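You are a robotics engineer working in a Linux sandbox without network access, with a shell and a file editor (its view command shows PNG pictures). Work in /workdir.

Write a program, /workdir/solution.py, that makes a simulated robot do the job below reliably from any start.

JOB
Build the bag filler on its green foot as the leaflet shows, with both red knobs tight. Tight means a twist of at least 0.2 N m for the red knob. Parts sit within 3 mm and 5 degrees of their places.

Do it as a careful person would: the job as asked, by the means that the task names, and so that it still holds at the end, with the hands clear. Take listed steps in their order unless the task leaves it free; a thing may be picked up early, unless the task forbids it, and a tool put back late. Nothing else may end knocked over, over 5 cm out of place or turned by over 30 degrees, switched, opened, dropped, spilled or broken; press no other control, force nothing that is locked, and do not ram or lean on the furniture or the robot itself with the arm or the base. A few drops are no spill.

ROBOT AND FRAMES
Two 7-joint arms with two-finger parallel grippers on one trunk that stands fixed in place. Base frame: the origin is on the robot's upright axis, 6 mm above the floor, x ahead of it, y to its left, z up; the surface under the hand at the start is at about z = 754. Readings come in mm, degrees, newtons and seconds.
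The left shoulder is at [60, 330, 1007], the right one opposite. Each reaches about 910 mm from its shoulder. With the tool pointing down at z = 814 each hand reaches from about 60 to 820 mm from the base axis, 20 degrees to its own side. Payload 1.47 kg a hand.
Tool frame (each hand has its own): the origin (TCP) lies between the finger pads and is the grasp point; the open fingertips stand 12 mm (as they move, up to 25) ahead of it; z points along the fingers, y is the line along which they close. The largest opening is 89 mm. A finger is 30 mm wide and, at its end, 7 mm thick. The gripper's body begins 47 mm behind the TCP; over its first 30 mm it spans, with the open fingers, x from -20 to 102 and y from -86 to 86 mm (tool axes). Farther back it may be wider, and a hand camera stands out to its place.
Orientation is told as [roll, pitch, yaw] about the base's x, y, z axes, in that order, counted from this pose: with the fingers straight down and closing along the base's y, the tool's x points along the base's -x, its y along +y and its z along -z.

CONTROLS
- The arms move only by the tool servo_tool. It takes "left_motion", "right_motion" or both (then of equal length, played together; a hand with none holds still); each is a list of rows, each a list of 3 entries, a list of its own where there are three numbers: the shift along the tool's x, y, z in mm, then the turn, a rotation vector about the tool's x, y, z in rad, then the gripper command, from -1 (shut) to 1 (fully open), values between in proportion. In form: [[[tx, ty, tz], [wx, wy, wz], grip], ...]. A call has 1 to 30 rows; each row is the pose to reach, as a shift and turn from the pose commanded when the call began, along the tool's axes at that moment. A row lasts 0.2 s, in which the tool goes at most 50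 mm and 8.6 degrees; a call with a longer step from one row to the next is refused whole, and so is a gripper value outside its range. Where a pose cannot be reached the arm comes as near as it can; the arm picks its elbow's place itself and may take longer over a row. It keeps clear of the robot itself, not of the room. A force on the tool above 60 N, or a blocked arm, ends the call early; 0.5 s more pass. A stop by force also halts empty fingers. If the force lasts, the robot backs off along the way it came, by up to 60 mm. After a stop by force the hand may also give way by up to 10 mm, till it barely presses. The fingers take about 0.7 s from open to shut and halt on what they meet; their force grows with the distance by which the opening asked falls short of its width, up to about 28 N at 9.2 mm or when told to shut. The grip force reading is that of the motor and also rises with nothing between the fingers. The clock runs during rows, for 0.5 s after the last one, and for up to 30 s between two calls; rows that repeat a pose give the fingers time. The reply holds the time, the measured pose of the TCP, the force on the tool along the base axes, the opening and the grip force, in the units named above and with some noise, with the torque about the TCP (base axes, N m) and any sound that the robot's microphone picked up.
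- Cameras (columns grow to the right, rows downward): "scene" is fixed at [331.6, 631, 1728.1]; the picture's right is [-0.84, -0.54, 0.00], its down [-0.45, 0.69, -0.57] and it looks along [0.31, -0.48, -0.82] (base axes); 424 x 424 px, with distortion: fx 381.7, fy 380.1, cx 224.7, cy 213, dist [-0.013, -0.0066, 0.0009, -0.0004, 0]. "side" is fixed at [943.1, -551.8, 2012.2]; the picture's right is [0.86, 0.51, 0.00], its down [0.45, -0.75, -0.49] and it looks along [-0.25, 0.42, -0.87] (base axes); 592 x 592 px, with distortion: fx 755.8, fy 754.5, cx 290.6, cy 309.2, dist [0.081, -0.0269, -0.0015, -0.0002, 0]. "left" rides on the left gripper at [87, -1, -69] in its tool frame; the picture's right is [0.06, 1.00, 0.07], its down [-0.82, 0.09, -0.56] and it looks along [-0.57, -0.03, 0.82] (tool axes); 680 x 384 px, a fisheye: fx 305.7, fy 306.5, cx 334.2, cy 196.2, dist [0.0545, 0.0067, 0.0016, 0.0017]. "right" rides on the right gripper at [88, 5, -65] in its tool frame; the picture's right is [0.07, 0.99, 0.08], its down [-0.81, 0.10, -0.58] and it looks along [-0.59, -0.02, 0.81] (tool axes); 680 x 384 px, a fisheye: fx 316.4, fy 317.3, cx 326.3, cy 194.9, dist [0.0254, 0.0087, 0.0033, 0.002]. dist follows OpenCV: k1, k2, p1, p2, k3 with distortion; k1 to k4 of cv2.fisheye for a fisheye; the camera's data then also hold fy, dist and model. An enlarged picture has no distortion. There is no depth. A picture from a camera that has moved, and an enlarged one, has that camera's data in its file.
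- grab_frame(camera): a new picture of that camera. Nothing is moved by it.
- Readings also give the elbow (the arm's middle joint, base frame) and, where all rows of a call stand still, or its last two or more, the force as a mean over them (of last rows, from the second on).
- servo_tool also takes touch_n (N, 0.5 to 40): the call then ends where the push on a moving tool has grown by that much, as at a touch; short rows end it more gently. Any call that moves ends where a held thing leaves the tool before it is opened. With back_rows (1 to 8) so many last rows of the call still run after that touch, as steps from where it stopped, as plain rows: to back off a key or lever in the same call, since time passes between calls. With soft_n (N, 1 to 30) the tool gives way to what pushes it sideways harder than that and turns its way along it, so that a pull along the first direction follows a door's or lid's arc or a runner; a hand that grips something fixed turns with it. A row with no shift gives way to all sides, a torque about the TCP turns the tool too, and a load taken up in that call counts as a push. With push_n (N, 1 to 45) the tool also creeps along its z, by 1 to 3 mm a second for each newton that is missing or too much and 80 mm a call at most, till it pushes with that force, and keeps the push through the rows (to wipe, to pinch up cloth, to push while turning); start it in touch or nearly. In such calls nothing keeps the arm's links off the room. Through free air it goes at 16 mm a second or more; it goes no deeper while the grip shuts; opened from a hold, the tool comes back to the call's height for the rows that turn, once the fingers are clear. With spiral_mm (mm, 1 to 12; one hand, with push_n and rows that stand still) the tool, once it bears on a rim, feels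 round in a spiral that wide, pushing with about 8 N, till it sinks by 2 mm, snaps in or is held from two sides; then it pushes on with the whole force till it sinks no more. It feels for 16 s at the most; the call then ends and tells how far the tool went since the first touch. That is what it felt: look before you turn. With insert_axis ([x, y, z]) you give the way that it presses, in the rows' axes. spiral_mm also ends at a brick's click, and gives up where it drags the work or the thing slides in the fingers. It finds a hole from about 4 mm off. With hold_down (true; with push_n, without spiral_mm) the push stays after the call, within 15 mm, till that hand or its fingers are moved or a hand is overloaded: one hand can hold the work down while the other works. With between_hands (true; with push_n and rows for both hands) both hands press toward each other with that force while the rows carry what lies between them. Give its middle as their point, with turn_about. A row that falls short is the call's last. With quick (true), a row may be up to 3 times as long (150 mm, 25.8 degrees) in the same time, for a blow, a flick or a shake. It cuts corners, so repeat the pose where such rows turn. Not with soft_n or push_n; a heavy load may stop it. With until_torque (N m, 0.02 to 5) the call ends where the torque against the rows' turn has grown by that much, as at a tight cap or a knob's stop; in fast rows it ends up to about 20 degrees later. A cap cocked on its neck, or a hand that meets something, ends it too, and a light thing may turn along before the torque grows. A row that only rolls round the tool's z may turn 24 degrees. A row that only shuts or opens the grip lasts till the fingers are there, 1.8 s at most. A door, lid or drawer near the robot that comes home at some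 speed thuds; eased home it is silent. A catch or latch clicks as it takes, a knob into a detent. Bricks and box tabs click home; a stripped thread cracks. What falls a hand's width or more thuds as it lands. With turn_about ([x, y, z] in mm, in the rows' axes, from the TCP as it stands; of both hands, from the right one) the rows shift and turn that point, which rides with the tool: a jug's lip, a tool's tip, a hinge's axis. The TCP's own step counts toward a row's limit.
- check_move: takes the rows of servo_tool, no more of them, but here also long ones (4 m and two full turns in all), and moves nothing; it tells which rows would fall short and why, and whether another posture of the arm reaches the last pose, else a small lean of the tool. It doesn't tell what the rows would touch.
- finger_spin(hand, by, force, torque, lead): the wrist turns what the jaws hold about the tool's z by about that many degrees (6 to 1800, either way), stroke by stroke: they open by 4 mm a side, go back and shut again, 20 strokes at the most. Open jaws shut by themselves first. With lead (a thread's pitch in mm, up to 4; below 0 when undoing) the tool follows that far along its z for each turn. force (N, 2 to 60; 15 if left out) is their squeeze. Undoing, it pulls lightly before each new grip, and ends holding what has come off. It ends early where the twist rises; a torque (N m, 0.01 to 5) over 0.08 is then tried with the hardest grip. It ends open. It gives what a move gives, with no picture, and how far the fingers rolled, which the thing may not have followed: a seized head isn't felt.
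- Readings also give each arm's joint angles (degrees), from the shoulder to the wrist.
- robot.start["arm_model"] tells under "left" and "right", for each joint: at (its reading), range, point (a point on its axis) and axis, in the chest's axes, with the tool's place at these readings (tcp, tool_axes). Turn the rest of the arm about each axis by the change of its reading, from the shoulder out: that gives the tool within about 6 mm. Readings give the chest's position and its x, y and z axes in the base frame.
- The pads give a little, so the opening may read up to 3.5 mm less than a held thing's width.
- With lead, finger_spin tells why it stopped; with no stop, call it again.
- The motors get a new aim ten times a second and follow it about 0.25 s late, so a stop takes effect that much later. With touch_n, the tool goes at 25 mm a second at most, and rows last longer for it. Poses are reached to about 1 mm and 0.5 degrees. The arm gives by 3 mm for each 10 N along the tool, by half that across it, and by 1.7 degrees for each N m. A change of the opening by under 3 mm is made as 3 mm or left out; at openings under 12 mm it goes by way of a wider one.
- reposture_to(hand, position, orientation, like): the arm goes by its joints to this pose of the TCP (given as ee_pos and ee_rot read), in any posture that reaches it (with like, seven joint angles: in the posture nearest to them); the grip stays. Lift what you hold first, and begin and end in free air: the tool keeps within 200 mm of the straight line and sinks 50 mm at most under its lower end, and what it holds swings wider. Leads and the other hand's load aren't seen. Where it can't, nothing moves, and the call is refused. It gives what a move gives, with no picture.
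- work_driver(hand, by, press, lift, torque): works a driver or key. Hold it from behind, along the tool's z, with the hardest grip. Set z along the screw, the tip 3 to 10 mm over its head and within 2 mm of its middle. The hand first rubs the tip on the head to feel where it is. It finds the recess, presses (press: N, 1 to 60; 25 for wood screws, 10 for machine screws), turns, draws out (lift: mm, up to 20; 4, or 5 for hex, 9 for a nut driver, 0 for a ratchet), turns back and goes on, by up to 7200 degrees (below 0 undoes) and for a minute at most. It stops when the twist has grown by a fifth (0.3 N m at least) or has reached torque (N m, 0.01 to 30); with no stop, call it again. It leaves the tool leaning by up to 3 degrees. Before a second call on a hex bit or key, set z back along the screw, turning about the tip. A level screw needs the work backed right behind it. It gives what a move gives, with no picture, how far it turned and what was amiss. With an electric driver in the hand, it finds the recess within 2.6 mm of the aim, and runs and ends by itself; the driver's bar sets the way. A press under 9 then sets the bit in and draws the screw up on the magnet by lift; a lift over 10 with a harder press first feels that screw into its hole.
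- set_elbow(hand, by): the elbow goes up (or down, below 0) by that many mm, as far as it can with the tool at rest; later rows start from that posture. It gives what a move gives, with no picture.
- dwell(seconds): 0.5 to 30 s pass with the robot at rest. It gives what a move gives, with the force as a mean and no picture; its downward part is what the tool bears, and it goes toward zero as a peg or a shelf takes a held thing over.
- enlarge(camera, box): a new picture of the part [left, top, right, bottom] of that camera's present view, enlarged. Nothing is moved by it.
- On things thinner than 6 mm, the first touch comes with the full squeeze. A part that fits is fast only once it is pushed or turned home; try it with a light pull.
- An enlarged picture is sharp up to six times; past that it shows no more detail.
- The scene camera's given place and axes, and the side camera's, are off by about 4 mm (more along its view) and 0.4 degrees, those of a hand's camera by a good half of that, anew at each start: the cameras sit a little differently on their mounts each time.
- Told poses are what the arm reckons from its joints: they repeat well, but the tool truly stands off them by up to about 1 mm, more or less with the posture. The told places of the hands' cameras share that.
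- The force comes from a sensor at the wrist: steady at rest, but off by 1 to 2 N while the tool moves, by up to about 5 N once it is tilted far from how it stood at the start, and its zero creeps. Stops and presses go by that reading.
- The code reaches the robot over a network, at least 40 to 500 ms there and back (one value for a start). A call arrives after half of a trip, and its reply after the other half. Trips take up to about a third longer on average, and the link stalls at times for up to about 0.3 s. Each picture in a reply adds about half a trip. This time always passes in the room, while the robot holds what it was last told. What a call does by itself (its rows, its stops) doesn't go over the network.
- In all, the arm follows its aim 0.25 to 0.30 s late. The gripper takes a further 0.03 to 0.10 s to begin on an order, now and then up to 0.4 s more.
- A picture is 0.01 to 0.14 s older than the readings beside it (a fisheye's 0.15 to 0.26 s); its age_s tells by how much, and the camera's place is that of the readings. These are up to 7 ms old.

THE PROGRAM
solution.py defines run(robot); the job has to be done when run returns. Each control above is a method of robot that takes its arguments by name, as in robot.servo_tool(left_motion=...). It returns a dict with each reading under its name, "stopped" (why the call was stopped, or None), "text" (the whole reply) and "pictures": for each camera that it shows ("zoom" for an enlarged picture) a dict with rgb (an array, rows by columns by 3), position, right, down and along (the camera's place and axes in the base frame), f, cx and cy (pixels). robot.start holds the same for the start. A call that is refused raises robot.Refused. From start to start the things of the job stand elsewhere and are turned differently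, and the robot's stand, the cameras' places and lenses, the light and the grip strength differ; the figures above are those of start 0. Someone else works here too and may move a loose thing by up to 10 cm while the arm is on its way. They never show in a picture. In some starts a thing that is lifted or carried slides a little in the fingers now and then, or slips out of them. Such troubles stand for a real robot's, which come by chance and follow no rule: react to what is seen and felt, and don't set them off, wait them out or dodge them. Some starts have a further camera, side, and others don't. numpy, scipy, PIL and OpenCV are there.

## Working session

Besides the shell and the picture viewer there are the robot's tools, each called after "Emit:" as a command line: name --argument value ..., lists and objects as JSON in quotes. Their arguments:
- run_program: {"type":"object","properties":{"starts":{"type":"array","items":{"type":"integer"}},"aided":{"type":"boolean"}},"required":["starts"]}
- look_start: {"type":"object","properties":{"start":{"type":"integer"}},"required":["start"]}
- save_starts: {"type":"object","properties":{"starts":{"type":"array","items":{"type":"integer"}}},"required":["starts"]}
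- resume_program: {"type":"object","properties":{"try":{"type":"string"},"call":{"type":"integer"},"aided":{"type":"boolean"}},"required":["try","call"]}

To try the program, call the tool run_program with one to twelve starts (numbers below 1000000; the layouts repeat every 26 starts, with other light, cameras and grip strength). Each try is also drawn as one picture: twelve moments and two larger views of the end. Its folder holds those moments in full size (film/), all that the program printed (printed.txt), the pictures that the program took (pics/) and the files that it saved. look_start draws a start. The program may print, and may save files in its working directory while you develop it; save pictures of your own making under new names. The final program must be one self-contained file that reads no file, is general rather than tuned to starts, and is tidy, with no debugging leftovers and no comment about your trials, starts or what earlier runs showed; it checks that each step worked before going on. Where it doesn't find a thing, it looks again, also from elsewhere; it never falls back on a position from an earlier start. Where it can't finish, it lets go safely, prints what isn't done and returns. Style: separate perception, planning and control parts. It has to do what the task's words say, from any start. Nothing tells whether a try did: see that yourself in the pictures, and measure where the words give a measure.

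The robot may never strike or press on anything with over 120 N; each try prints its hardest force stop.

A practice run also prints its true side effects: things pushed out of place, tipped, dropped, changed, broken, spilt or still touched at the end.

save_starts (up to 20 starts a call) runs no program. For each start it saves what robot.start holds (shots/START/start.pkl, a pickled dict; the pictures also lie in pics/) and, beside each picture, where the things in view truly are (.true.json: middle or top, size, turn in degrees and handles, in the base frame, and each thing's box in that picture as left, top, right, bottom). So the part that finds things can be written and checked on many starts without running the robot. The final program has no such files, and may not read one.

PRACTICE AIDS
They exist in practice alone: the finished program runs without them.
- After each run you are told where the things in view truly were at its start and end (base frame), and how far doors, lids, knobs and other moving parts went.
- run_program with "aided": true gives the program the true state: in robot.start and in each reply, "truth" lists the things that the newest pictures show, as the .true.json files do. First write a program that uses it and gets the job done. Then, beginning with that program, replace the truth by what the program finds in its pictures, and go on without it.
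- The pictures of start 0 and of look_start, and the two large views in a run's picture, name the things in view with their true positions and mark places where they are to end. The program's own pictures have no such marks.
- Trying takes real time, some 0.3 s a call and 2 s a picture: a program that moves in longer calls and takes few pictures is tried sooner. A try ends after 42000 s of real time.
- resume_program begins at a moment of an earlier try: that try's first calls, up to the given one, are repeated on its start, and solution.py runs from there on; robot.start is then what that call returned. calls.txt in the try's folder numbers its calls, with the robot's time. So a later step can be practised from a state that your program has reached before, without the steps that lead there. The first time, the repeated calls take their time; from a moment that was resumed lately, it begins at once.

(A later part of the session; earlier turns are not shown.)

```bash
cd /workdir && md5sum solution.py && wc -l solution.py && ls runs | tail -8
```

```text
136a9667004aa1307366d881e93a6e13  solution.py
2099 solution.py
026_start157
026_start159
027_start5201
027_start5202
027_start5203
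027_start5204
027_start5205
027_start5206
```

Emit:
run_program --starts '[5207,5208,5209,5210,5211,5212]'

```text
start 5207: the program ran to its end; ended at 2429 s after 953 calls; force stops 0; side effects: none; picture: runs/028_start5207/film.png
truly, at the start (base frame, mm): green filler foot middle [641.0, -95.0, 779.0], turned 25.0 degrees; square leg middle [581.0, 99.0, 837.0], turned 95.0 degrees; square leg middle [584.0, 29.0, 837.0], turned 177.0 degrees; white bag cup middle [715.0, -458.0, 810.0], turned 64.0 degrees; green bridge plate middle [550.0, -374.0, 781.0], turned -67.0 degrees; orange hopper middle [649.0, -363.0, 820.0], turned 27.0 degrees; red knob middle [538.0, 79.0, 791.0], turned 91.0 degrees; red knob middle [546.0, 7.0, 791.0], turned 113.0 degrees; leg block middle [558.0, 63.0, 771.0], turned -87.0 degrees; hopper board middle [594.0, -400.0, 784.0], turned -103.0 degrees; bag filler leaflet middle [748.0, 324.0, 893.0], turned -91.0 degrees; carton flap middle [819.0, -97.0, 763.0], turned to -0.1 degrees (shut 0.0, open 80.0)
truly, at the end (base frame, mm): green filler foot middle [452.0, -140.0, 779.0], turned 13.0 degrees; square leg middle [530.0, -121.0, 843.0], turned 104.0 degrees; square leg middle [283.0, -86.0, 770.0], turned 10.0 degrees; white bag cup middle [715.0, -458.0, 810.0], turned 64.0 degrees; green bridge plate middle [550.0, -374.0, 781.0], turned -67.0 degrees; orange hopper middle [649.0, -363.0, 820.0], turned 27.0 degrees; red knob middle [539.0, 79.0, 791.0], turned 91.0 degrees; red knob middle [546.0, 7.0, 791.0], turned 113.0 degrees; white counting dish middle [334.0, -712.0, 777.0], turned -99.0 degrees; amber tab packet middle [575.0, 620.0, 770.0], turned 86.0 degrees; hopper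 board middle [594.0, -400.0, 784.0], turned -103.0 degrees; clear tab packet middle [613.0, 636.0, 793.0], turned -103.0 degrees; kitchen scale tare button middle [494.0, -779.0, 780.0], slid to -0.0 (shut 0.0, open 2.0)
truly, parts that move: carton flap turns from 0 (shut) to 80 (open) degrees: -0.1 at the start, -0.1 to -0.1 on the way, -0.1 at the end; kitchen scale tare button slides from 0 (shut) to 2 (open) mm: -0 at the start, -0 to -0 on the way, -0 at the end
Trouble: the leg slipped out of the fingers
Trouble: the leg is too far off for a close look
Trouble: the fingers closed to 4 mm on the leg
Trouble: the leg is too far off for a close look
Trouble: the leg is too far off for a close look
Trouble: the leg is not where it was seen
Trouble: the leg is too far off for a close look
Trouble: the leg is too far off for a close look
Trouble: the leg is too far off for a close look
Not done: second leg, cup, bridge plate, first knob, second knob, hopper

start 5208: the program ran to its end; ended at 1068 s after 414 calls; force stops 0; side effects: none; picture: runs/028_start5208/film.png
truly, at the start (base frame, mm): green filler foot middle [720.0, 108.0, 774.0], turned -42.0 degrees; square leg middle [610.0, 326.0, 833.0], turned 111.0 degrees; square leg middle [640.0, 263.0, 833.0], turned -67.0 degrees; white bag cup middle [779.0, -328.0, 781.0], turned -7.0 degrees; green bridge plate middle [639.0, -172.0, 779.0], turned 78.0 degrees; orange hopper middle [739.0, -166.0, 812.0], turned -128.0 degrees; red knob middle [546.0, 320.0, 786.0], turned 167.0 degrees; red knob middle [580.0, 258.0, 786.0], turned 89.0 degrees; leg block middle [602.0, 284.0, 766.0], turned -65.0 degrees; bag filler leaflet middle [769.0, 517.0, 889.0], turned -86.0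 degrees
truly, at the end (base frame, mm): green filler foot middle [572.0, 81.0, 774.0], turned 14.0 degrees; square leg middle [650.0, 100.0, 839.0], turned 103.0 degrees; square leg middle [494.0, 63.0, 839.0], turned -77.0 degrees; white bag cup middle [572.0, 81.0, 817.0], turned 96.0 degrees; green bridge plate middle [572.0, 82.0, 898.0], turned -166.0 degrees; orange hopper middle [572.0, 81.0, 916.0], turned -94.0 degrees; red knob middle [494.0, 63.0, 913.0], turned -83.0 degrees; red knob middle [650.0, 101.0, 913.0], turned 168.0 degrees; white counting dish middle [479.0, -554.0, 772.0], turned -98.0 degrees
truly, parts that move: carton flap turns from 0 (shut) to 80 (open) degrees: -0.1 at the start, -0.1 to -0.1 on the way, -0.1 at the end; kitchen scale tare button slides from 0 (shut) to 2 (open) mm: -0 at the start, -0 to -0 on the way, -0 at the end; right goods cupboard door turns from 0 (shut) to 100 (open) degrees: 6.7 at the start, 6.7 to 6.7 on the way, 6.7 at the end
Trouble: the leg slipped out of the fingers
The bag filler is built and both knobs are tight.

start 5209: the program ran to its end; ended at 1209 s after 420 calls; force stops 0; side effects: none; picture: runs/028_start5209/film.png
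truly, at the start (base frame, mm): green filler foot middle [663.0, 85.0, 772.0], turned -15.0 degrees; square leg middle [533.0, 289.0, 828.0], turned -66.0 degrees; square leg middle [556.0, 223.0, 828.0], turned -157.0 degrees; white bag cup middle [625.0, -248.0, 809.0], turned -45.0 degrees; green bridge plate middle [532.0, -172.0, 775.0], turned -124.0 degrees; orange hopper middle [661.0, -133.0, 811.0], turned 71.0 degrees; red knob middle [498.0, 251.0, 782.0], turned -161.0 degrees; red knob middle [507.0, 186.0, 782.0], turned -26.0 degrees; leg block middle [521.0, 248.0, 762.0], turned -71.0 degrees; hopper board middle [612.0, -177.0, 775.0], turned -95.0 degrees
truly, at the end (base frame, mm): green filler foot middle [560.0, 40.0, 770.0], turned -14.0 degrees; square leg middle [483.0, 60.0, 834.0], turned -106.0 degrees; square leg middle [637.0, 20.0, 834.0], turned 165.0 degrees; white bag cup middle [560.0, 40.0, 813.0], turned -34.0 degrees; green bridge plate middle [560.0, 40.0, 894.0], turned -14.0 degrees; orange hopper middle [559.0, 39.0, 912.0], turned 89.0 degrees; red knob middle [637.0, 20.0, 909.0], turned 21.0 degrees; red knob middle [483.0, 59.0, 909.0], turned 168.0 degrees; white counting dish middle [419.0, -528.0, 768.0], turned -71.0 degrees; bag filler leaflet middle [665.0, 542.0, 884.0], turned -81.0 degrees
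truly, parts that move: carton flap turns from 0 (shut) to 80 (open) degrees: -0.2 at the start, -0.2 to -0.1 on the way, -0.1 at the end; kitchen scale tare button slides from 0 (shut) to 2 (open) mm: -0 at the start, -0 to -0 on the way, -0 at the end; left goods cupboard door turns from 0 (shut) to 100 (open) degrees: 0 at the start, 0 to 0 on the way, 0 at the end
Trouble: the foot has moved
Trouble: the cup slipped out of the fingers
The bag filler is built and both knobs are tight.

start 5210: the program ran to its end; ended at 1097 s after 354 calls; force stops 0; side effects: none; picture: runs/028_start5210/film.png
truly, at the start (base frame, mm): green filler foot middle [683.0, 28.0, 776.0], turned -15.0 degrees; square leg middle [643.0, 258.0, 835.0], turned -7.0 degrees; square leg middle [634.0, 188.0, 835.0], turned -103.0 degrees; white bag cup middle [749.0, -334.0, 784.0], turned 85.0 degrees; green bridge plate middle [515.0, -241.0, 781.0], turned -97.0 degrees; orange hopper middle [671.0, -250.0, 814.0], turned 172.0 degrees; red knob middle [603.0, 245.0, 788.0], turned 51.0 degrees; red knob middle [575.0, 186.0, 788.0], turned 113.0 degrees; leg block middle [614.0, 226.0, 768.0], turned -98.0 degrees; hopper board middle [584.0, -250.0, 781.0], turned -97.0 degrees
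truly, at the end (base frame, mm): green filler foot middle [566.0, 45.0, 776.0], turned -5.0 degrees; square leg middle [646.0, 38.0, 841.0], turned -6.0 degrees; square leg middle [487.0, 52.0, 841.0], turned -97.0 degrees; white bag cup middle [566.0, 45.0, 819.0], turned -90.0 degrees; green bridge plate middle [567.0, 45.0, 900.0], turned 175.0 degrees; orange hopper middle [567.0, 46.0, 918.0], turned -163.0 degrees; red knob middle [487.0, 52.0, 915.0], turned -125.0 degrees; red knob middle [646.0, 38.0, 915.0], turned 165.0 degrees; white counting dish middle [247.0, -604.0, 774.0], turned -136.0 degrees; kitchen scale middle [536.0, -671.0, 767.0], turned -56.0 degrees; kitchen scale tare button middle [497.0, -765.0, 777.0], slid to -0.0 (shut 0.0, open 2.0)
truly, parts that move: kitchen scale tare button slides from 0 (shut) to 2 (open) mm: -0 at the start, -0 to -0 on the way, -0 at the end; carton flap turns from 0 (shut) to 80 (open) degrees: -0.1 at the start, -0.1 to -0.1 on the way, -0.1 at the end; right goods cupboard door turns from 0 (shut) to 100 (open) degrees: 0 at the start, 0 to 0 on the way, 0 at the end
The bag filler is built and both knobs are tight.

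start 5211: the program ran to its end; ended at 973 s after 350 calls; force stops 0; side effects: none; picture: runs/028_start5211/film.png
truly, at the start (base frame, mm): green filler foot middle [714.0, -115.0, 778.0], turned 31.0 degrees; square leg middle [741.0, 129.0, 837.0], turned 97.0 degrees; square leg middle [750.0, 60.0, 837.0], turned -168.0 degrees; white bag cup middle [734.0, -440.0, 817.0], turned 55.0 degrees; green bridge plate middle [585.0, -332.0, 783.0], turned -103.0 degrees; orange hopper middle [762.0, -316.0, 816.0], turned 47.0 degrees; red knob middle [699.0, 140.0, 790.0], turned -87.0 degrees; red knob middle [685.0, 51.0, 790.0], turned 69.0 degrees; hopper board middle [653.0, -347.0, 783.0], turned -103.0 degrees; leg block middle [720.0, 92.0, 770.0], turned -83.0 degrees
truly, at the end (base frame, mm): green filler foot middle [518.0, -30.0, 778.0], turned -19.0 degrees; square leg middle [594.0, -55.0, 843.0], turned 70.0 degrees; square leg middle [442.0, -4.0, 843.0], turned 160.0 degrees; white bag cup middle [519.0, -30.0, 821.0], turned 109.0 degrees; green bridge plate middle [518.0, -30.0, 902.0], turned -18.0 degrees; orange hopper middle [517.0, -29.0, 920.0], turned 79.0 degrees; red knob middle [442.0, -4.0, 917.0], turned 94.0 degrees; red knob middle [594.0, -55.0, 917.0], turned 127.0 degrees; white counting dish middle [345.0, -664.0, 776.0], turned -113.0 degrees
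truly, parts that move: carton flap turns from 0 (shut) to 80 (open) degrees: -0.1 at the start, -0.1 to -0.1 on the way, -0.1 at the end
Trouble: the foot has moved
The bag filler is built and both knobs are tight.

start 5212: the program ran to its end; ended at 815 s after 306 calls; force stops 0; side effects: none; picture: runs/028_start5212/film.png
truly, at the start (base frame, mm): green filler foot middle [590.0, -101.0, 780.0], turned -28.0 degrees; square leg middle [597.0, 138.0, 839.0], turned 74.0 degrees; square leg middle [583.0, 70.0, 839.0], turned 78.0 degrees; white bag cup middle [627.0, -446.0, 819.0], turned -77.0 degrees; green bridge plate middle [467.0, -403.0, 785.0], turned 104.0 degrees; orange hopper middle [598.0, -333.0, 821.0], turned 16.0 degrees; red knob middle [539.0, 173.0, 792.0], turned -92.0 degrees; red knob middle [517.0, 82.0, 792.0], turned 53.0 degrees; leg block middle [566.0, 109.0, 772.0], turned -102.0 degrees; hopper board middle [555.0, -382.0, 785.0], turned -88.0 degrees
truly, at the end (base frame, mm): green filler foot middle [489.0, -63.0, 780.0], turned -20.0 degrees; square leg middle [564.0, -90.0, 845.0], turned 69.0 degrees; square leg middle [413.0, -36.0, 845.0], turned 69.0 degrees; white bag cup middle [489.0, -63.0, 823.0], turned -38.0 degrees; green bridge plate middle [489.0, -63.0, 904.0], turned 160.0 degrees; orange hopper middle [488.0, -63.0, 922.0], turned 52.0 degrees; red knob middle [413.0, -36.0, 919.0], turned 58.0 degrees; red knob middle [564.0, -90.0, 919.0], turned 165.0 degrees; white counting dish middle [251.0, -634.0, 778.0], turned -63.0 degrees; kitchen scale tare button middle [423.0, -754.0, 781.0], slid to -0.0 (shut 0.0, open 2.0); hopper board middle [554.0, -382.0, 785.0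], turned -88.0 degrees
truly, parts that move: carton flap turns from 0 (shut) to 80 (open) degrees: -0.1 at the start, -0.1 to -0.1 on the way, -0.1 at the end; kitchen scale tare button slides from 0 (shut) to 2 (open) mm: -0 at the start, -0 to -0 on the way, -0 at the end
The bag filler is built and both knobs are tight.
```

View /workdir/runs/028_start5207/film.png

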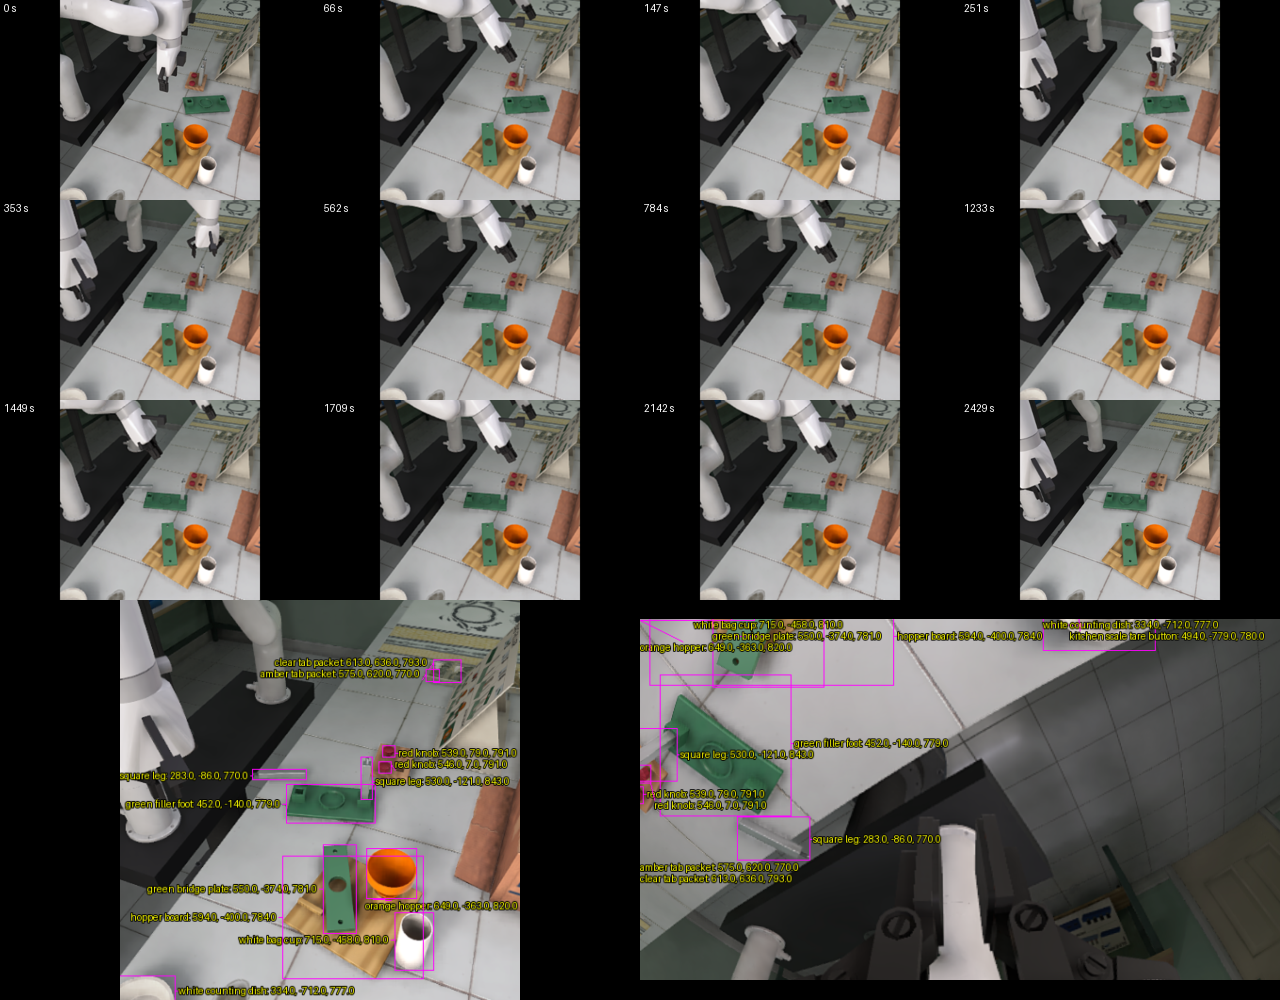

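```bash
cd /workdir && ls runs/028_start5207 && ls runs/028_start5207/pics | wc -l && cat runs/028_start5207/printed.txt && wc -l src/*.py && grep -n "too far off" src/*.py
```

```text
calls.txt
film
film.png
pics
printed.txt
solution.py
1108
Trouble: the leg slipped out of the fingers
Trouble: the leg is too far off for a close look
Trouble: the fingers closed to 4 mm on the leg
Trouble: the leg is too far off for a close look
Trouble: the leg is too far off for a close look
Trouble: the leg is not where it was seen
Trouble: the leg is too far off for a close look
Trouble: the leg is too far off for a close look
Trouble: the leg is too far off for a close look
Not done: second leg, cup, bridge plate, first knob, second knob, hopper
   207 src/a_geometry.py
   189 src/b_shapes.py
   367 src/c_vision.py
   356 src/d_scene.py
   440 src/e_planning.py
   540 src/f_control.py
  2099 total
src/f_control.py:223:                raise Trouble(f"the {things[0].shape.name} is too far off for a close look")
```

```bash
cd /workdir && cat src/f_control.py
```

```text
# =============================================================================================
# Control: one hand
# =============================================================================================


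class Trouble(Exception):
    """Something did not go as planned."""


class Hand:
    """An arm with its gripper and camera. hold is the pose of its load in the tool frame."""

    def __init__(self, robot, side):
        self.robot, self.side, self.sign = robot, side, 1 if side == "left" else -1
        self.load = self.hold = self.grasp = None
        self.read(robot.start)
        self.asked = self.opening
        self.lens = robot.grab_frame(camera=side)["pictures"][side]
        self.mount = inv(self.tool) @ camera_pose(self.lens)
        self.mount_error, self.white, self.calibrated = np.eye(4), np.ones(3), False

    def read(self, reply):
        rotation = Rotation.from_euler("xyz", reply[f"{self.side}_ee_rot"], degrees=True).as_matrix()
        self.tool = pose(reply[f"{self.side}_ee_pos"], rotation) @ DOWN
        self.opening = reply[f"{self.side}_gripper_width"]
        self.force = np.array(reply[f"{self.side}_contact_force"])
        self.torque = np.array(reply[f"{self.side}_wrist_torque"])
        joints = reply[f"{self.side}_joint angles"]
        self.wound = abs(joints[4]) > 40
        self.stance = stance_of(self.side, self.tool)
        by_joint = 180 + self.sign * joints[6]
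        self.stance[5] = by_joint + wrapped(self.stance[5] - by_joint)
        if self.load:
            self.load.pose = self.tool @ self.hold
            if self.opening < max(self.grasp.width - 7, 0.5):
                name, self.load = self.load.shape.name, None
                raise Trouble(f"the {name} slipped out of the fingers")

    def play(self, poses, **options):
        """Moves through tool poses, one a row; returns why it was stopped, or None.

        Rows count from the measured pose, so what the arm has fallen short of its aim is made up.
        """
        start, grip = self.tool, float(np.clip(2 * self.asked / FULL_OPENING - 1, -1, 1))
        poses = [where for ends in zip([start] + poses, poses) for where in stepped(*ends, 48, 8.2)]
        while poses:
            batch = list(itertools.takewhile(lambda where: gap(start, where)[1] < 140, poses[:30]))
            moves = [inv(start) @ where for where in batch]
            rows = [[move[:3, 3].tolist(), vector_of(move).tolist(), grip] for move in moves]
            reply = self.robot.servo_tool(**{f"{self.side}_motion": rows}, **options)
            self.read(reply)
            if reply["stopped"]:
                return reply["stopped"]
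            start, poses = batch[-1], poses[len(batch):]
        return None

    def glide(self, goal, step=12.0, **options):
        """Moves straight to a goal, step mm a row; returns why it was stopped, or None.

        The wrist sticks over very small turns, so a shift of the load's lower end stands in for those.
        """
        if gap(self.tool, goal)[1] < 0.5:
            end = self.hold[:3, 3] if self.load else np.zeros(3)
            goal = pose(carry(goal, end) - carry(self.tool, end)) @ self.tool
        return self.play(stepped(self.tool, goal, step, 4) + [goal], **options)

    def reposture(self, goal):
        """Goes by the joints to a tool pose, in the arm's usual posture."""
        angles = Rotation.from_matrix((goal @ DOWN)[:3, :3]).as_euler("xyz", degrees=True)
        self.read(self.robot.reposture_to(hand=self.side, position=goal[:3, 3].tolist(), orientation=angles.tolist(),
                                          like=USUAL_POSTURE))

    def rest(self, rows=3):
        self.play([self.tool] * rows)

    def set_opening(self, opening):
        if abs(opening - self.asked) > 1:
            self.asked = opening
            self.rest(2)

    def take(self, thing, grasp, planned):
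        """Shuts the fingers on a thing that lies as grasp says from the tool pose planned."""
        off = inv(self.tool) @ planned
        self.set_opening(0)
        if not max(grasp.width - 4.5, 0.5) < self.opening < grasp.width + 5:
            found = self.opening
            self.set_opening(grasp.opening)
            raise Trouble(f"the fingers closed to {found:.0f} mm on the {thing.shape.name}")
        centred = pose(off[:3, 3] * (1, 0, 1), rotation_of(vector_of(off) * (0, 1, 0)))
        self.load, self.grasp, self.hold = thing, grasp, centred @ inv(planned) @ thing.pose

    def release(self):
        """Opens the fingers and draws them back from the load."""
        self.load = None
        self.set_opening(self.grasp.opening)
        self.glide(backed(self.tool, self.grasp.approach))

    def picture(self, points=None):
        """A new picture: the whole one, or an enlarged one of the part that shows the points."""
        if points is None:
            return self.robot.grab_frame(camera=self.side)["pictures"][self.side]
        camera = Camera(self.lens, self.tool @ self.mount, self.tool, [])
        pixels = np.clip(camera.project(points), 0, camera.size)
        half = np.clip(np.ptp(pixels, axis=0).max() / 2 + 22, 40, camera.size[1] / 2)
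        middle = np.clip((pixels.min(0) + pixels.max(0)) / 2, half, camera.size - half)
        box = [int(value) for value in (*(middle - half), *(middle + half))]
        return self.robot.enlarge(camera=self.side, box=box)["pictures"]["zoom"]

    def view(self, points=None):
        """A new picture as a view. Edges right beside the pads are left out, as they mirror them."""
        view = View(self.picture(points), self.tool, gripper_boxes(self.opening - 2.5), self.white)
        return view.moved(self.mount_error)

    def calibrate(self):
        """Learns the camera's colour cast from the table, and its true place from the fingers."""
        self.white = white_of(self.picture()["rgb"])
        self.set_opening(FULL_OPENING)
        fingers = self.picture(carry(self.tool, FINGERS.edges[:, :3]))
        error = mount_error(View(fingers, self.tool, [], self.white))
        if error is not None:
            self.mount_error, self.calibrated = error, True


# =============================================================================================
# Control: the job
# =============================================================================================

# Pairs of a far and a near station from which the hands look over the table:
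# x, y to the hand's own side, and the camera's forward lean.
OVERVIEWS = [((565, 200, 2), (440, 220, 0)), ((600, 340, 10), (440, 170, 8))]
HOVER = 22.0
# Offsets, along the pads and across them, that are tried when a part does not go in where it was aimed.
MISSES = [(0, 0), (0, 0), (2.2, 0), (-2.2, 0), (0, 1.6), (0, -1.6), (4.2, 0), (-4.2, 0)]
SEATED, TIGHT, FIRM = 0.12, 0.2, 0.34  # N m: twists at which a knob bears on the plate, is tight, is left
MOST_TROUBLES, MOST_MOVES = 8, 70  # troubles at one step, and moves in all, before the job is given up


class Builder:
    """Works through the leaflet's steps, looking before and after each."""

    def __init__(self, robot):
        self.robot, self.scene = robot, Scene()
        self.planner = Planner(self.scene)
        self.hands = {side: Hand(robot, side) for side in SHOULDERS}
        self.working = self.station = None

    # ----- moving about

    def travel(self, hand, goal, exactly=True):
        """Takes a hand over all things to a goal, or at least to about its height."""
        way, self.station = self.planner.way(hand, goal), None
        stopped = hand.play(way + [goal]) if way else "there is no clear way"
        distance, angle = gap(hand.tool, goal) if exactly else (goal[2, 3] - hand.tool[2, 3] - 25, 0)
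        if stopped or distance > 15 or angle > 5:
            self.planner.failed.append(goal)
            raise Trouble(f"the {hand.side} hand did not get to its goal: {stopped or 'it fell short'}")

    def park(self, hand):
        """Takes a hand aside, but a load not off the table; a wrist that has wound up is unwound on the way."""
        goal = tool_at(hand.side, np.r_[(540, 220 * hand.sign, ALOFT) if hand.load else PARKING[hand.side], 0, 0, 180])
        if hand.wound:
            self.travel(hand, tool_at(hand.side, above(hand.side, np.r_[hand.stance[:5], 180], ALOFT)), exactly=False)
            hand.reposture(goal)
        elif gap(hand.tool, goal)[0] > 20:
            self.travel(hand, goal)

    def use(self, side):
        """The hand of a side, with the other one out of its way."""
        for hand in sorted(self.hands.values(), key=lambda hand: hand.side == side):
            if hand.side != side or hand.wound:
                self.park(hand)
        self.working = self.hands[side]
        return self.working

    def reach_in(self, hand, tool):
        """Brings the open fingers round a thing, feeling for anything in their way."""
        for distance in (14, 4, 0):
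            if hand.glide(backed(tool, distance), 5, touch_n=5):
                self.planner.failed.append(tool)
                raise Trouble("the fingers met something on their way in")

    # ----- looking

    def overlook(self, station):
        """Brings both hands to a station over the table."""
        x, y, forward = station
        for hand in sorted(self.hands.values(), key=lambda hand: hand.sign * hand.tool[1, 3]):
            lean = angle_between(UP, hand.mount[:3, 2]) + forward
            self.travel(hand, shift(x, y * hand.sign, ALOFT) @ turn("z", 180) @ turn("y", lean) @ DOWN)
            if not hand.calibrated:
                hand.calibrate()
            hand.set_opening(14)
        self.station = station

    def overviews(self, station, points=None):
        if station != self.station:
            self.overlook(station)
        return [hand.view(points) for hand in self.hands.values()]

    def survey(self):
        """Finds all things on the table, looking from further stations while a part is missing."""
        for far, near in OVERVIEWS:

            @functools.lru_cache(maxsize=None)
            def enlarged(area):
                heights = self.scene.table, self.scene.table + 120
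                points = patches((area[0] - 40, area[2] + 40), (area[1] - 40, area[3] + 40), heights)
                return self.overviews(near if area[0] < 600 else far, points)

            self.scene.survey(self.overviews(far) + self.overviews(near), enlarged)
            missing = [shape.name for shape in self.scene.missing() if shape not in (BLOCK, BOARD)]
            if not missing:
                return
        raise Trouble("not found: " + ", ".join(missing))

    def look_at(self, hand, things):
        """Two close views of some things, from different sides."""
        hand.set_opening(FULL_OPENING)
        views = []
        while len(views) < 2:
            tool = self.planner.viewpoint(hand, things, views)
            if tool is None:
                raise Trouble(f"the {things[0].shape.name} is too far off for a close look")
            self.travel(hand, tool)
            views.append(hand.view(np.vstack([thing.skin for thing in things])))
        return views

    def locate(self, hand, thing):
        """Measures a loose thing; returns the views that show it."""
        try:
            views, thing.seated = self.look_at(hand, [thing]), False
            if not self.scene.pin_down(thing, views):
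                raise Trouble(f"the {thing.shape.name} is not where it was seen")
        except Trouble:
            self.scene.forget(thing)
            raise
        return views

    def inspect(self, hand):
        """Measures the foot and each part on it anew."""
        scene = self.scene
        seen = scene.refit_foot(self.look_at(hand, scene.built()))
        if not seen:
            raise Trouble("the foot is not where it was seen")
        correction, views = seen
        hand.mount_error = correction @ hand.mount_error
        for step in filter(scene.part_at, STEPS):
            part = scene.part_at(step)
            if not scene.refit_mounted(step, views):
                scene.forget(part)
                raise Trouble(f"the {step.name} is not in its place")

    def confirm(self, hand, thing):
        """A new view of a thing, which has to show it where it was measured."""
        view, screens = hand.view(thing.skin), self.scene.screens(thing)
        where = fit(thing.shape, thing.pose, [view], 1.0, (0.6, 0.6, 0.6, 0.3, 0.3, 1), screens)
        if support(thing.shape, where, [view], screens)[0] < SHOWN or not alike(thing.shape, where, thing.pose, 3, 6):
            self.scene.doubt(thing)
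            raise Trouble(f"the {thing.shape.name} has moved")
        return view

    def check_hold(self, hand, also=()):
        """Sees how the load sits in the fingers; returns the view, which also shows some other points."""
        view = hand.view(np.vstack([hand.load.skin, *also]))
        if self.scene.refit_held(hand.load, view, hand.tool, hand.grasp) < POSSIBLE:
            raise Trouble(f"it is unclear how the {hand.load.shape.name} sits in the fingers")
        hand.hold = inv(hand.tool) @ hand.load.pose
        return view

    # ----- handling parts

    def tow_foot(self, side):
        """Draws the bare foot over the table by one of its sockets."""
        hand, foot = self.use(side), self.scene.foot
        self.inspect(hand)
        tow = self.planner.tow()
        if tow:
            hand = self.use(tow.side)
            hand.set_opening(tow.grasp.opening)
            self.travel(hand, backed(tow.tools[0], tow.grasp.approach))
            self.confirm(hand, foot)
            self.reach_in(hand, tow.tools[0])
            hand.take(foot, tow.grasp, tow.tools[0])
            stopped = hand.play(tow.tools[1:], touch_n=25)
            hand.release()
            foot.pose = levelled(FOOT, foot.pose)
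            if stopped:
                self.planner.failed.append(tow.tools[0])
                raise Trouble("the foot did not slide freely")

    def pick(self, hand, thing, transfer, views):
        grasp, relative = transfer.grasp, inv(thing.pose) @ transfer.tool
        hand.set_opening(grasp.opening)
        self.travel(hand, backed(transfer.tool, grasp.approach))
        self.scene.refit(thing, views + [self.confirm(hand, thing)], 1.0, (1, 1, 1, 1, 1, 2))
        tool = thing.pose @ relative
        self.reach_in(hand, tool)
        hand.take(thing, grasp, tool)
        if hand.glide(self.planner.lifting(hand), 5, touch_n=12):
            self.planner.failed.append(tool)
            hand.glide(tool, 3, touch_n=15)
            hand.release()
            raise Trouble(f"the {thing.shape.name} did not come free")
        self.check_hold(hand)

    def lower(self, hand, seat, depth):
        """Lowers the load by feel toward the tool pose seat; returns how far above it the tool stopped."""
        for height in (depth + 10, depth + 5, depth + 3):
            if hand.glide(raised(seat, height), 4, touch_n=4):
                break
        else:
            hand.glide(raised(seat, -3), 1.3, touch_n=3.5)
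        return hand.tool[2, 3] - seat[2, 3]

    def lay_down(self, hand, stopover=None):
        """Sets the load down on a bare part of the table."""
        options = [(0.0, stopover, None)] if stopover is not None else self.planner.stopovers(hand.load)
        placings = [(cost + fall, self.planner.placing(hand, raised(where, fall)))
                    for cost, where, _ in options for fall in (2, 8)]
        best = cheapest((cost + placing[0], placing[1]) for cost, placing in placings if placing)
        if not best:
            raise Trouble(f"there is no place to lay the {hand.load.shape.name} down")
        self.travel(hand, raised(best[1], LIFT))
        self.lower(hand, raised(best[1], -6), 8)
        hand.glide(raised(hand.tool, 0.7))
        hand.release()

    def set_down(self, hand):
        """Sets a load that gets no better place down by feel, just as it is held."""
        for _, spot, _ in itertools.islice(self.planner.stopovers(hand.load), 1):
            hand.glide(raised(hand.tool, max(0, ALOFT - hand.tool[2, 3])), touch_n=8)
            hand.glide(shift(*(spot - hand.load.pose)[:2, 3], 0) @ hand.tool, touch_n=8)
        hand.glide(raised(hand.tool, self.scene.table - hand.tool[2, 3]), 4, touch_n=3)
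        hand.release()

    def aim(self, hand, step, miss, roll=None):
        """Holds the load over its place and looks at both; returns the tool pose that seats it, offset by miss."""
        for _ in range(4):
            target = self.scene.target(step)
            placing = self.planner.placing(hand, target, roll)
            if not placing or (step.shape is KNOB and placing[1][2, 2] > -0.97):
                raise Trouble(f"the {step.name} can't be put in as it is held")
            hover = raised(placing[1], step.depth + HOVER)
            place = inv(target) @ placing[1] @ hand.hold
            if max(gap(hand.tool, hover)) > 4:
                self.travel(hand, hover)
            view = self.check_hold(hand, [carry(target, corners(35, 35, step.depth))])
            if self.scene.refit_built(view) < SHOWN:
                raise Trouble("the foot is not where it was seen")
            seat = self.scene.target(step) @ place @ inv(hand.hold)
            if max(gap(seat, placing[1])) < 5:
                across = unit(seat[:3, 1] * (1, 1, 0))
                return pose(miss[0] * np.cross(across, UP) + miss[1] * across) @ seat
        raise Trouble(f"the {step.name} keeps sliding in the fingers")

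    def insert(self, hand, step):
        """Puts the load into its place and lets go once it is seen to be in."""
        for miss in MISSES:
            seat = self.aim(hand, step, miss)
            entered = step.depth - min(6.0, step.depth / 2)
            short = self.lower(hand, seat, step.depth)
            if 1.5 < short < entered:
                hand.glide(raised(hand.tool, -short - 2), 1.3, touch_n=8)
            if short < entered:
                self.check_hold(hand)
                if hand.load.pose[2, 3] - self.scene.target(step)[2, 3] < entered:
                    hand.glide(raised(hand.tool, 0.7))
                    part = hand.load
                    hand.release()
                    places = equivalents(part.shape, self.scene.target(step))
                    part.pose = min(places, key=lambda place: gap(place, part.pose)[1])
                    return
            hand.glide(raised(seat, step.depth + HOVER), 5)
        raise Trouble(f"the {step.name} does not go in")

    def start_thread(self, hand, step):
        """Sets the held knob on its stud and turns it until a light pull shows that the thread has taken."""
        for miss in MISSES:
            seat = raised(self.aim(hand, step, miss, roll=310), FREE_THREAD - 0.7)
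            hand.rest()
            free = hand.force[2]
            if abs(self.lower(hand, seat, 1.0)) < 4:
                axis, start = hand.load.pose[:3, 3], raised(hand.tool, 0.3 * (hand.force[2] - free - 4))
                hand.play([raised(turned_about(axis, turn("z", -angle)) @ start, -THREAD_PITCH * angle / 360)
                           for angle in np.arange(0, hand.stance[5] - 35, 8)], until_torque=TIGHT)
                screwed = raised(hand.tool, 0.3 * (hand.force[2] - free))
                hand.glide(raised(screwed, 2.5), 1)
                hand.rest()
                if hand.force[2] < free - 1.0:
                    hand.glide(screwed, 1)
                    knob, hand.load = hand.load, None
                    hand.set_opening(hand.grasp.width + 12)
                    knob.pose = raised(self.scene.target(step), FREE_THREAD - 1.5)
                    return knob
            hand.glide(raised(hand.tool, HOVER), 5)
        raise Trouble(f"the {step.name} does not take on its thread")

    def twist(self, hand, grasp):
        """Turns the knob between the open fingers on in small steps; returns the most twist that it bore at rest.

        The hand bears down on it meanwhile, so that the foot does not turn along on the table.
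        """
        hand.rest()
        free, borne = hand.torque[2], 0.0
        hand.set_opening(0)
        hand.glide(raised(hand.tool, -3), 1)
        for number in range(14):
            if borne >= FIRM or (number >= 6 and borne < SEATED / 2):
                break
            hand.play([hand.tool @ turn("z", 1.5)] * 3)
            borne = max(borne, hand.torque[2] - free)
        hand.glide(raised(hand.tool, 3), 1)
        hand.set_opening(grasp.width + 12)
        return borne

    def tighten(self, hand, knob):
        """Spins a knob that is on its thread down with the open fingers round it, until it is tight."""
        grasp = GRASPS[KNOB][0]
        roll = np.clip(hand.stance[5], 120, 240)
        tool = tool_at(hand.side, np.r_[knob.pose[:3, 3] + grasp.tool[:3, 3], 0, 0, roll])
        if gap(hand.tool, tool)[0] > 12:
            hand.set_opening(grasp.opening)
            self.travel(hand, backed(tool, grasp.approach))
            self.reach_in(hand, tool)
        for _ in range(2):
            hand.glide(tool)
        for _ in range(6):
            reply = self.robot.finger_spin(hand=hand.side, by=1800, lead=THREAD_PITCH, torque=SEATED)
            hand.read(reply)
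            hand.asked = hand.opening
            knob.tight = bool(reply["stopped"]) and self.twist(hand, grasp) >= 1.25 * TIGHT
            if knob.tight:
                break
        knob.pose = raised(knob.pose, max(hand.tool[2, 3] - tool[2, 3], self.scene.table + PLATE_TOP - knob.pose[2, 3]))
        hand.glide(backed(hand.tool, grasp.approach))
        if not knob.tight:
            raise Trouble("the knob does not get tight")

    # ----- the whole job

    def advance(self):
        """Makes the next move; returns True once a last look has shown that all is done."""
        scene, planner = self.scene, self.planner
        steps = scene.open_steps()
        if not steps:
            self.inspect(self.use(self.working.side))
            return not scene.open_steps()
        step, tow = steps[0], len(scene.built()) == 1 and planner.tow()
        if tow:
            self.tow_foot(tow.side)
        elif scene.part_at(step):
            hand = self.use(planner.nearer_side(scene.part_at(step).centre))
            self.inspect(hand)
            if scene.part_at(step):
                self.tighten(hand, scene.part_at(step))
        else:
            self.bring(step)
        return False

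    def bring(self, step):
        """Takes a loose part to its place, or to a stopover on the way there."""
        scene, planner = self.scene, self.planner
        if not scene.loose(step.shape):
            raise Trouble(f"no {step.shape.name} is at hand")
        thing, sketch = planner.next_transfer(step)
        hand = self.use(sketch.side if sketch else planner.nearer_side(thing.centre))
        self.inspect(hand)
        if scene.open_steps()[0] != step:
            return
        views = self.locate(hand, thing)
        thing.seated = thing in scene.built()
        if thing.seated:
            return
        plan = planner.transfer(thing, step, [hand.side])
        if not plan or not sketch or plan.cost > sketch.cost + 8:
            other = planner.next_transfer(step)[1]
            if other and (not plan or plan.cost > other.cost + 8):
                return
        if not plan:
            scene.doubt(thing)
            raise Trouble(f"there is no way to take the {thing.shape.name}")
        self.pick(hand, thing, plan, views)
        if plan.stopover is not None:
            self.lay_down(hand, plan.stopover)
        elif step.shape is KNOB:
            self.tighten(hand, self.start_thread(hand, step))
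        else:
            self.insert(hand, step)

    def free_hands(self):
        """Lays down what the hands hold and draws them back from whatever is near."""
        for hand in self.hands.values():
            try:
                if hand.load:
                    self.lay_down(self.use(hand.side))
            except (Trouble, self.robot.Refused) as trouble:
                print(f"Trouble: {trouble}")
            if hand.load:
                self.set_down(hand)
            if self.planner.room().gaps(hand_hull(round(hand.opening)), hand.tool, 20).min() < 15:
                hand.glide(backed(hand.tool, 60), touch_n=10)
            if hand.wound:
                self.park(hand)

    def build(self):
        """Builds the filler; returns the names of the steps that could not be done."""
        troubles, surveyed, done = Counter(), False, False
        for _ in range(MOST_MOVES):
            try:
                if not surveyed:
                    self.free_hands()
                    self.survey()
                    surveyed = True
                done = self.advance()
            except (Trouble, self.robot.Refused) as trouble:
                print(f"Trouble: {trouble}")
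                self.planner.failed += [self.working.tool] if self.working else []
                troubles[len(self.scene.open_steps())] += 1
                surveyed = False
            if done or max(troubles.values(), default=0) > MOST_TROUBLES:
                break
        return [] if done else [step.name for step in self.scene.open_steps()] or ["last check"]

    def stand_clear(self):
        """Ends with empty hands out of the way."""
        for _ in range(3):
            try:
                self.free_hands()
                for hand in self.hands.values():
                    self.park(hand)
                return
            except (Trouble, self.robot.Refused) as trouble:
                print(f"Trouble in clearing the hands: {trouble}")


def run(robot):
    builder = Builder(robot)
    undone = builder.build()
    builder.stand_clear()
    print("Not done: " + ", ".join(undone) if undone else "The bag filler is built and both knobs are tight.")
```

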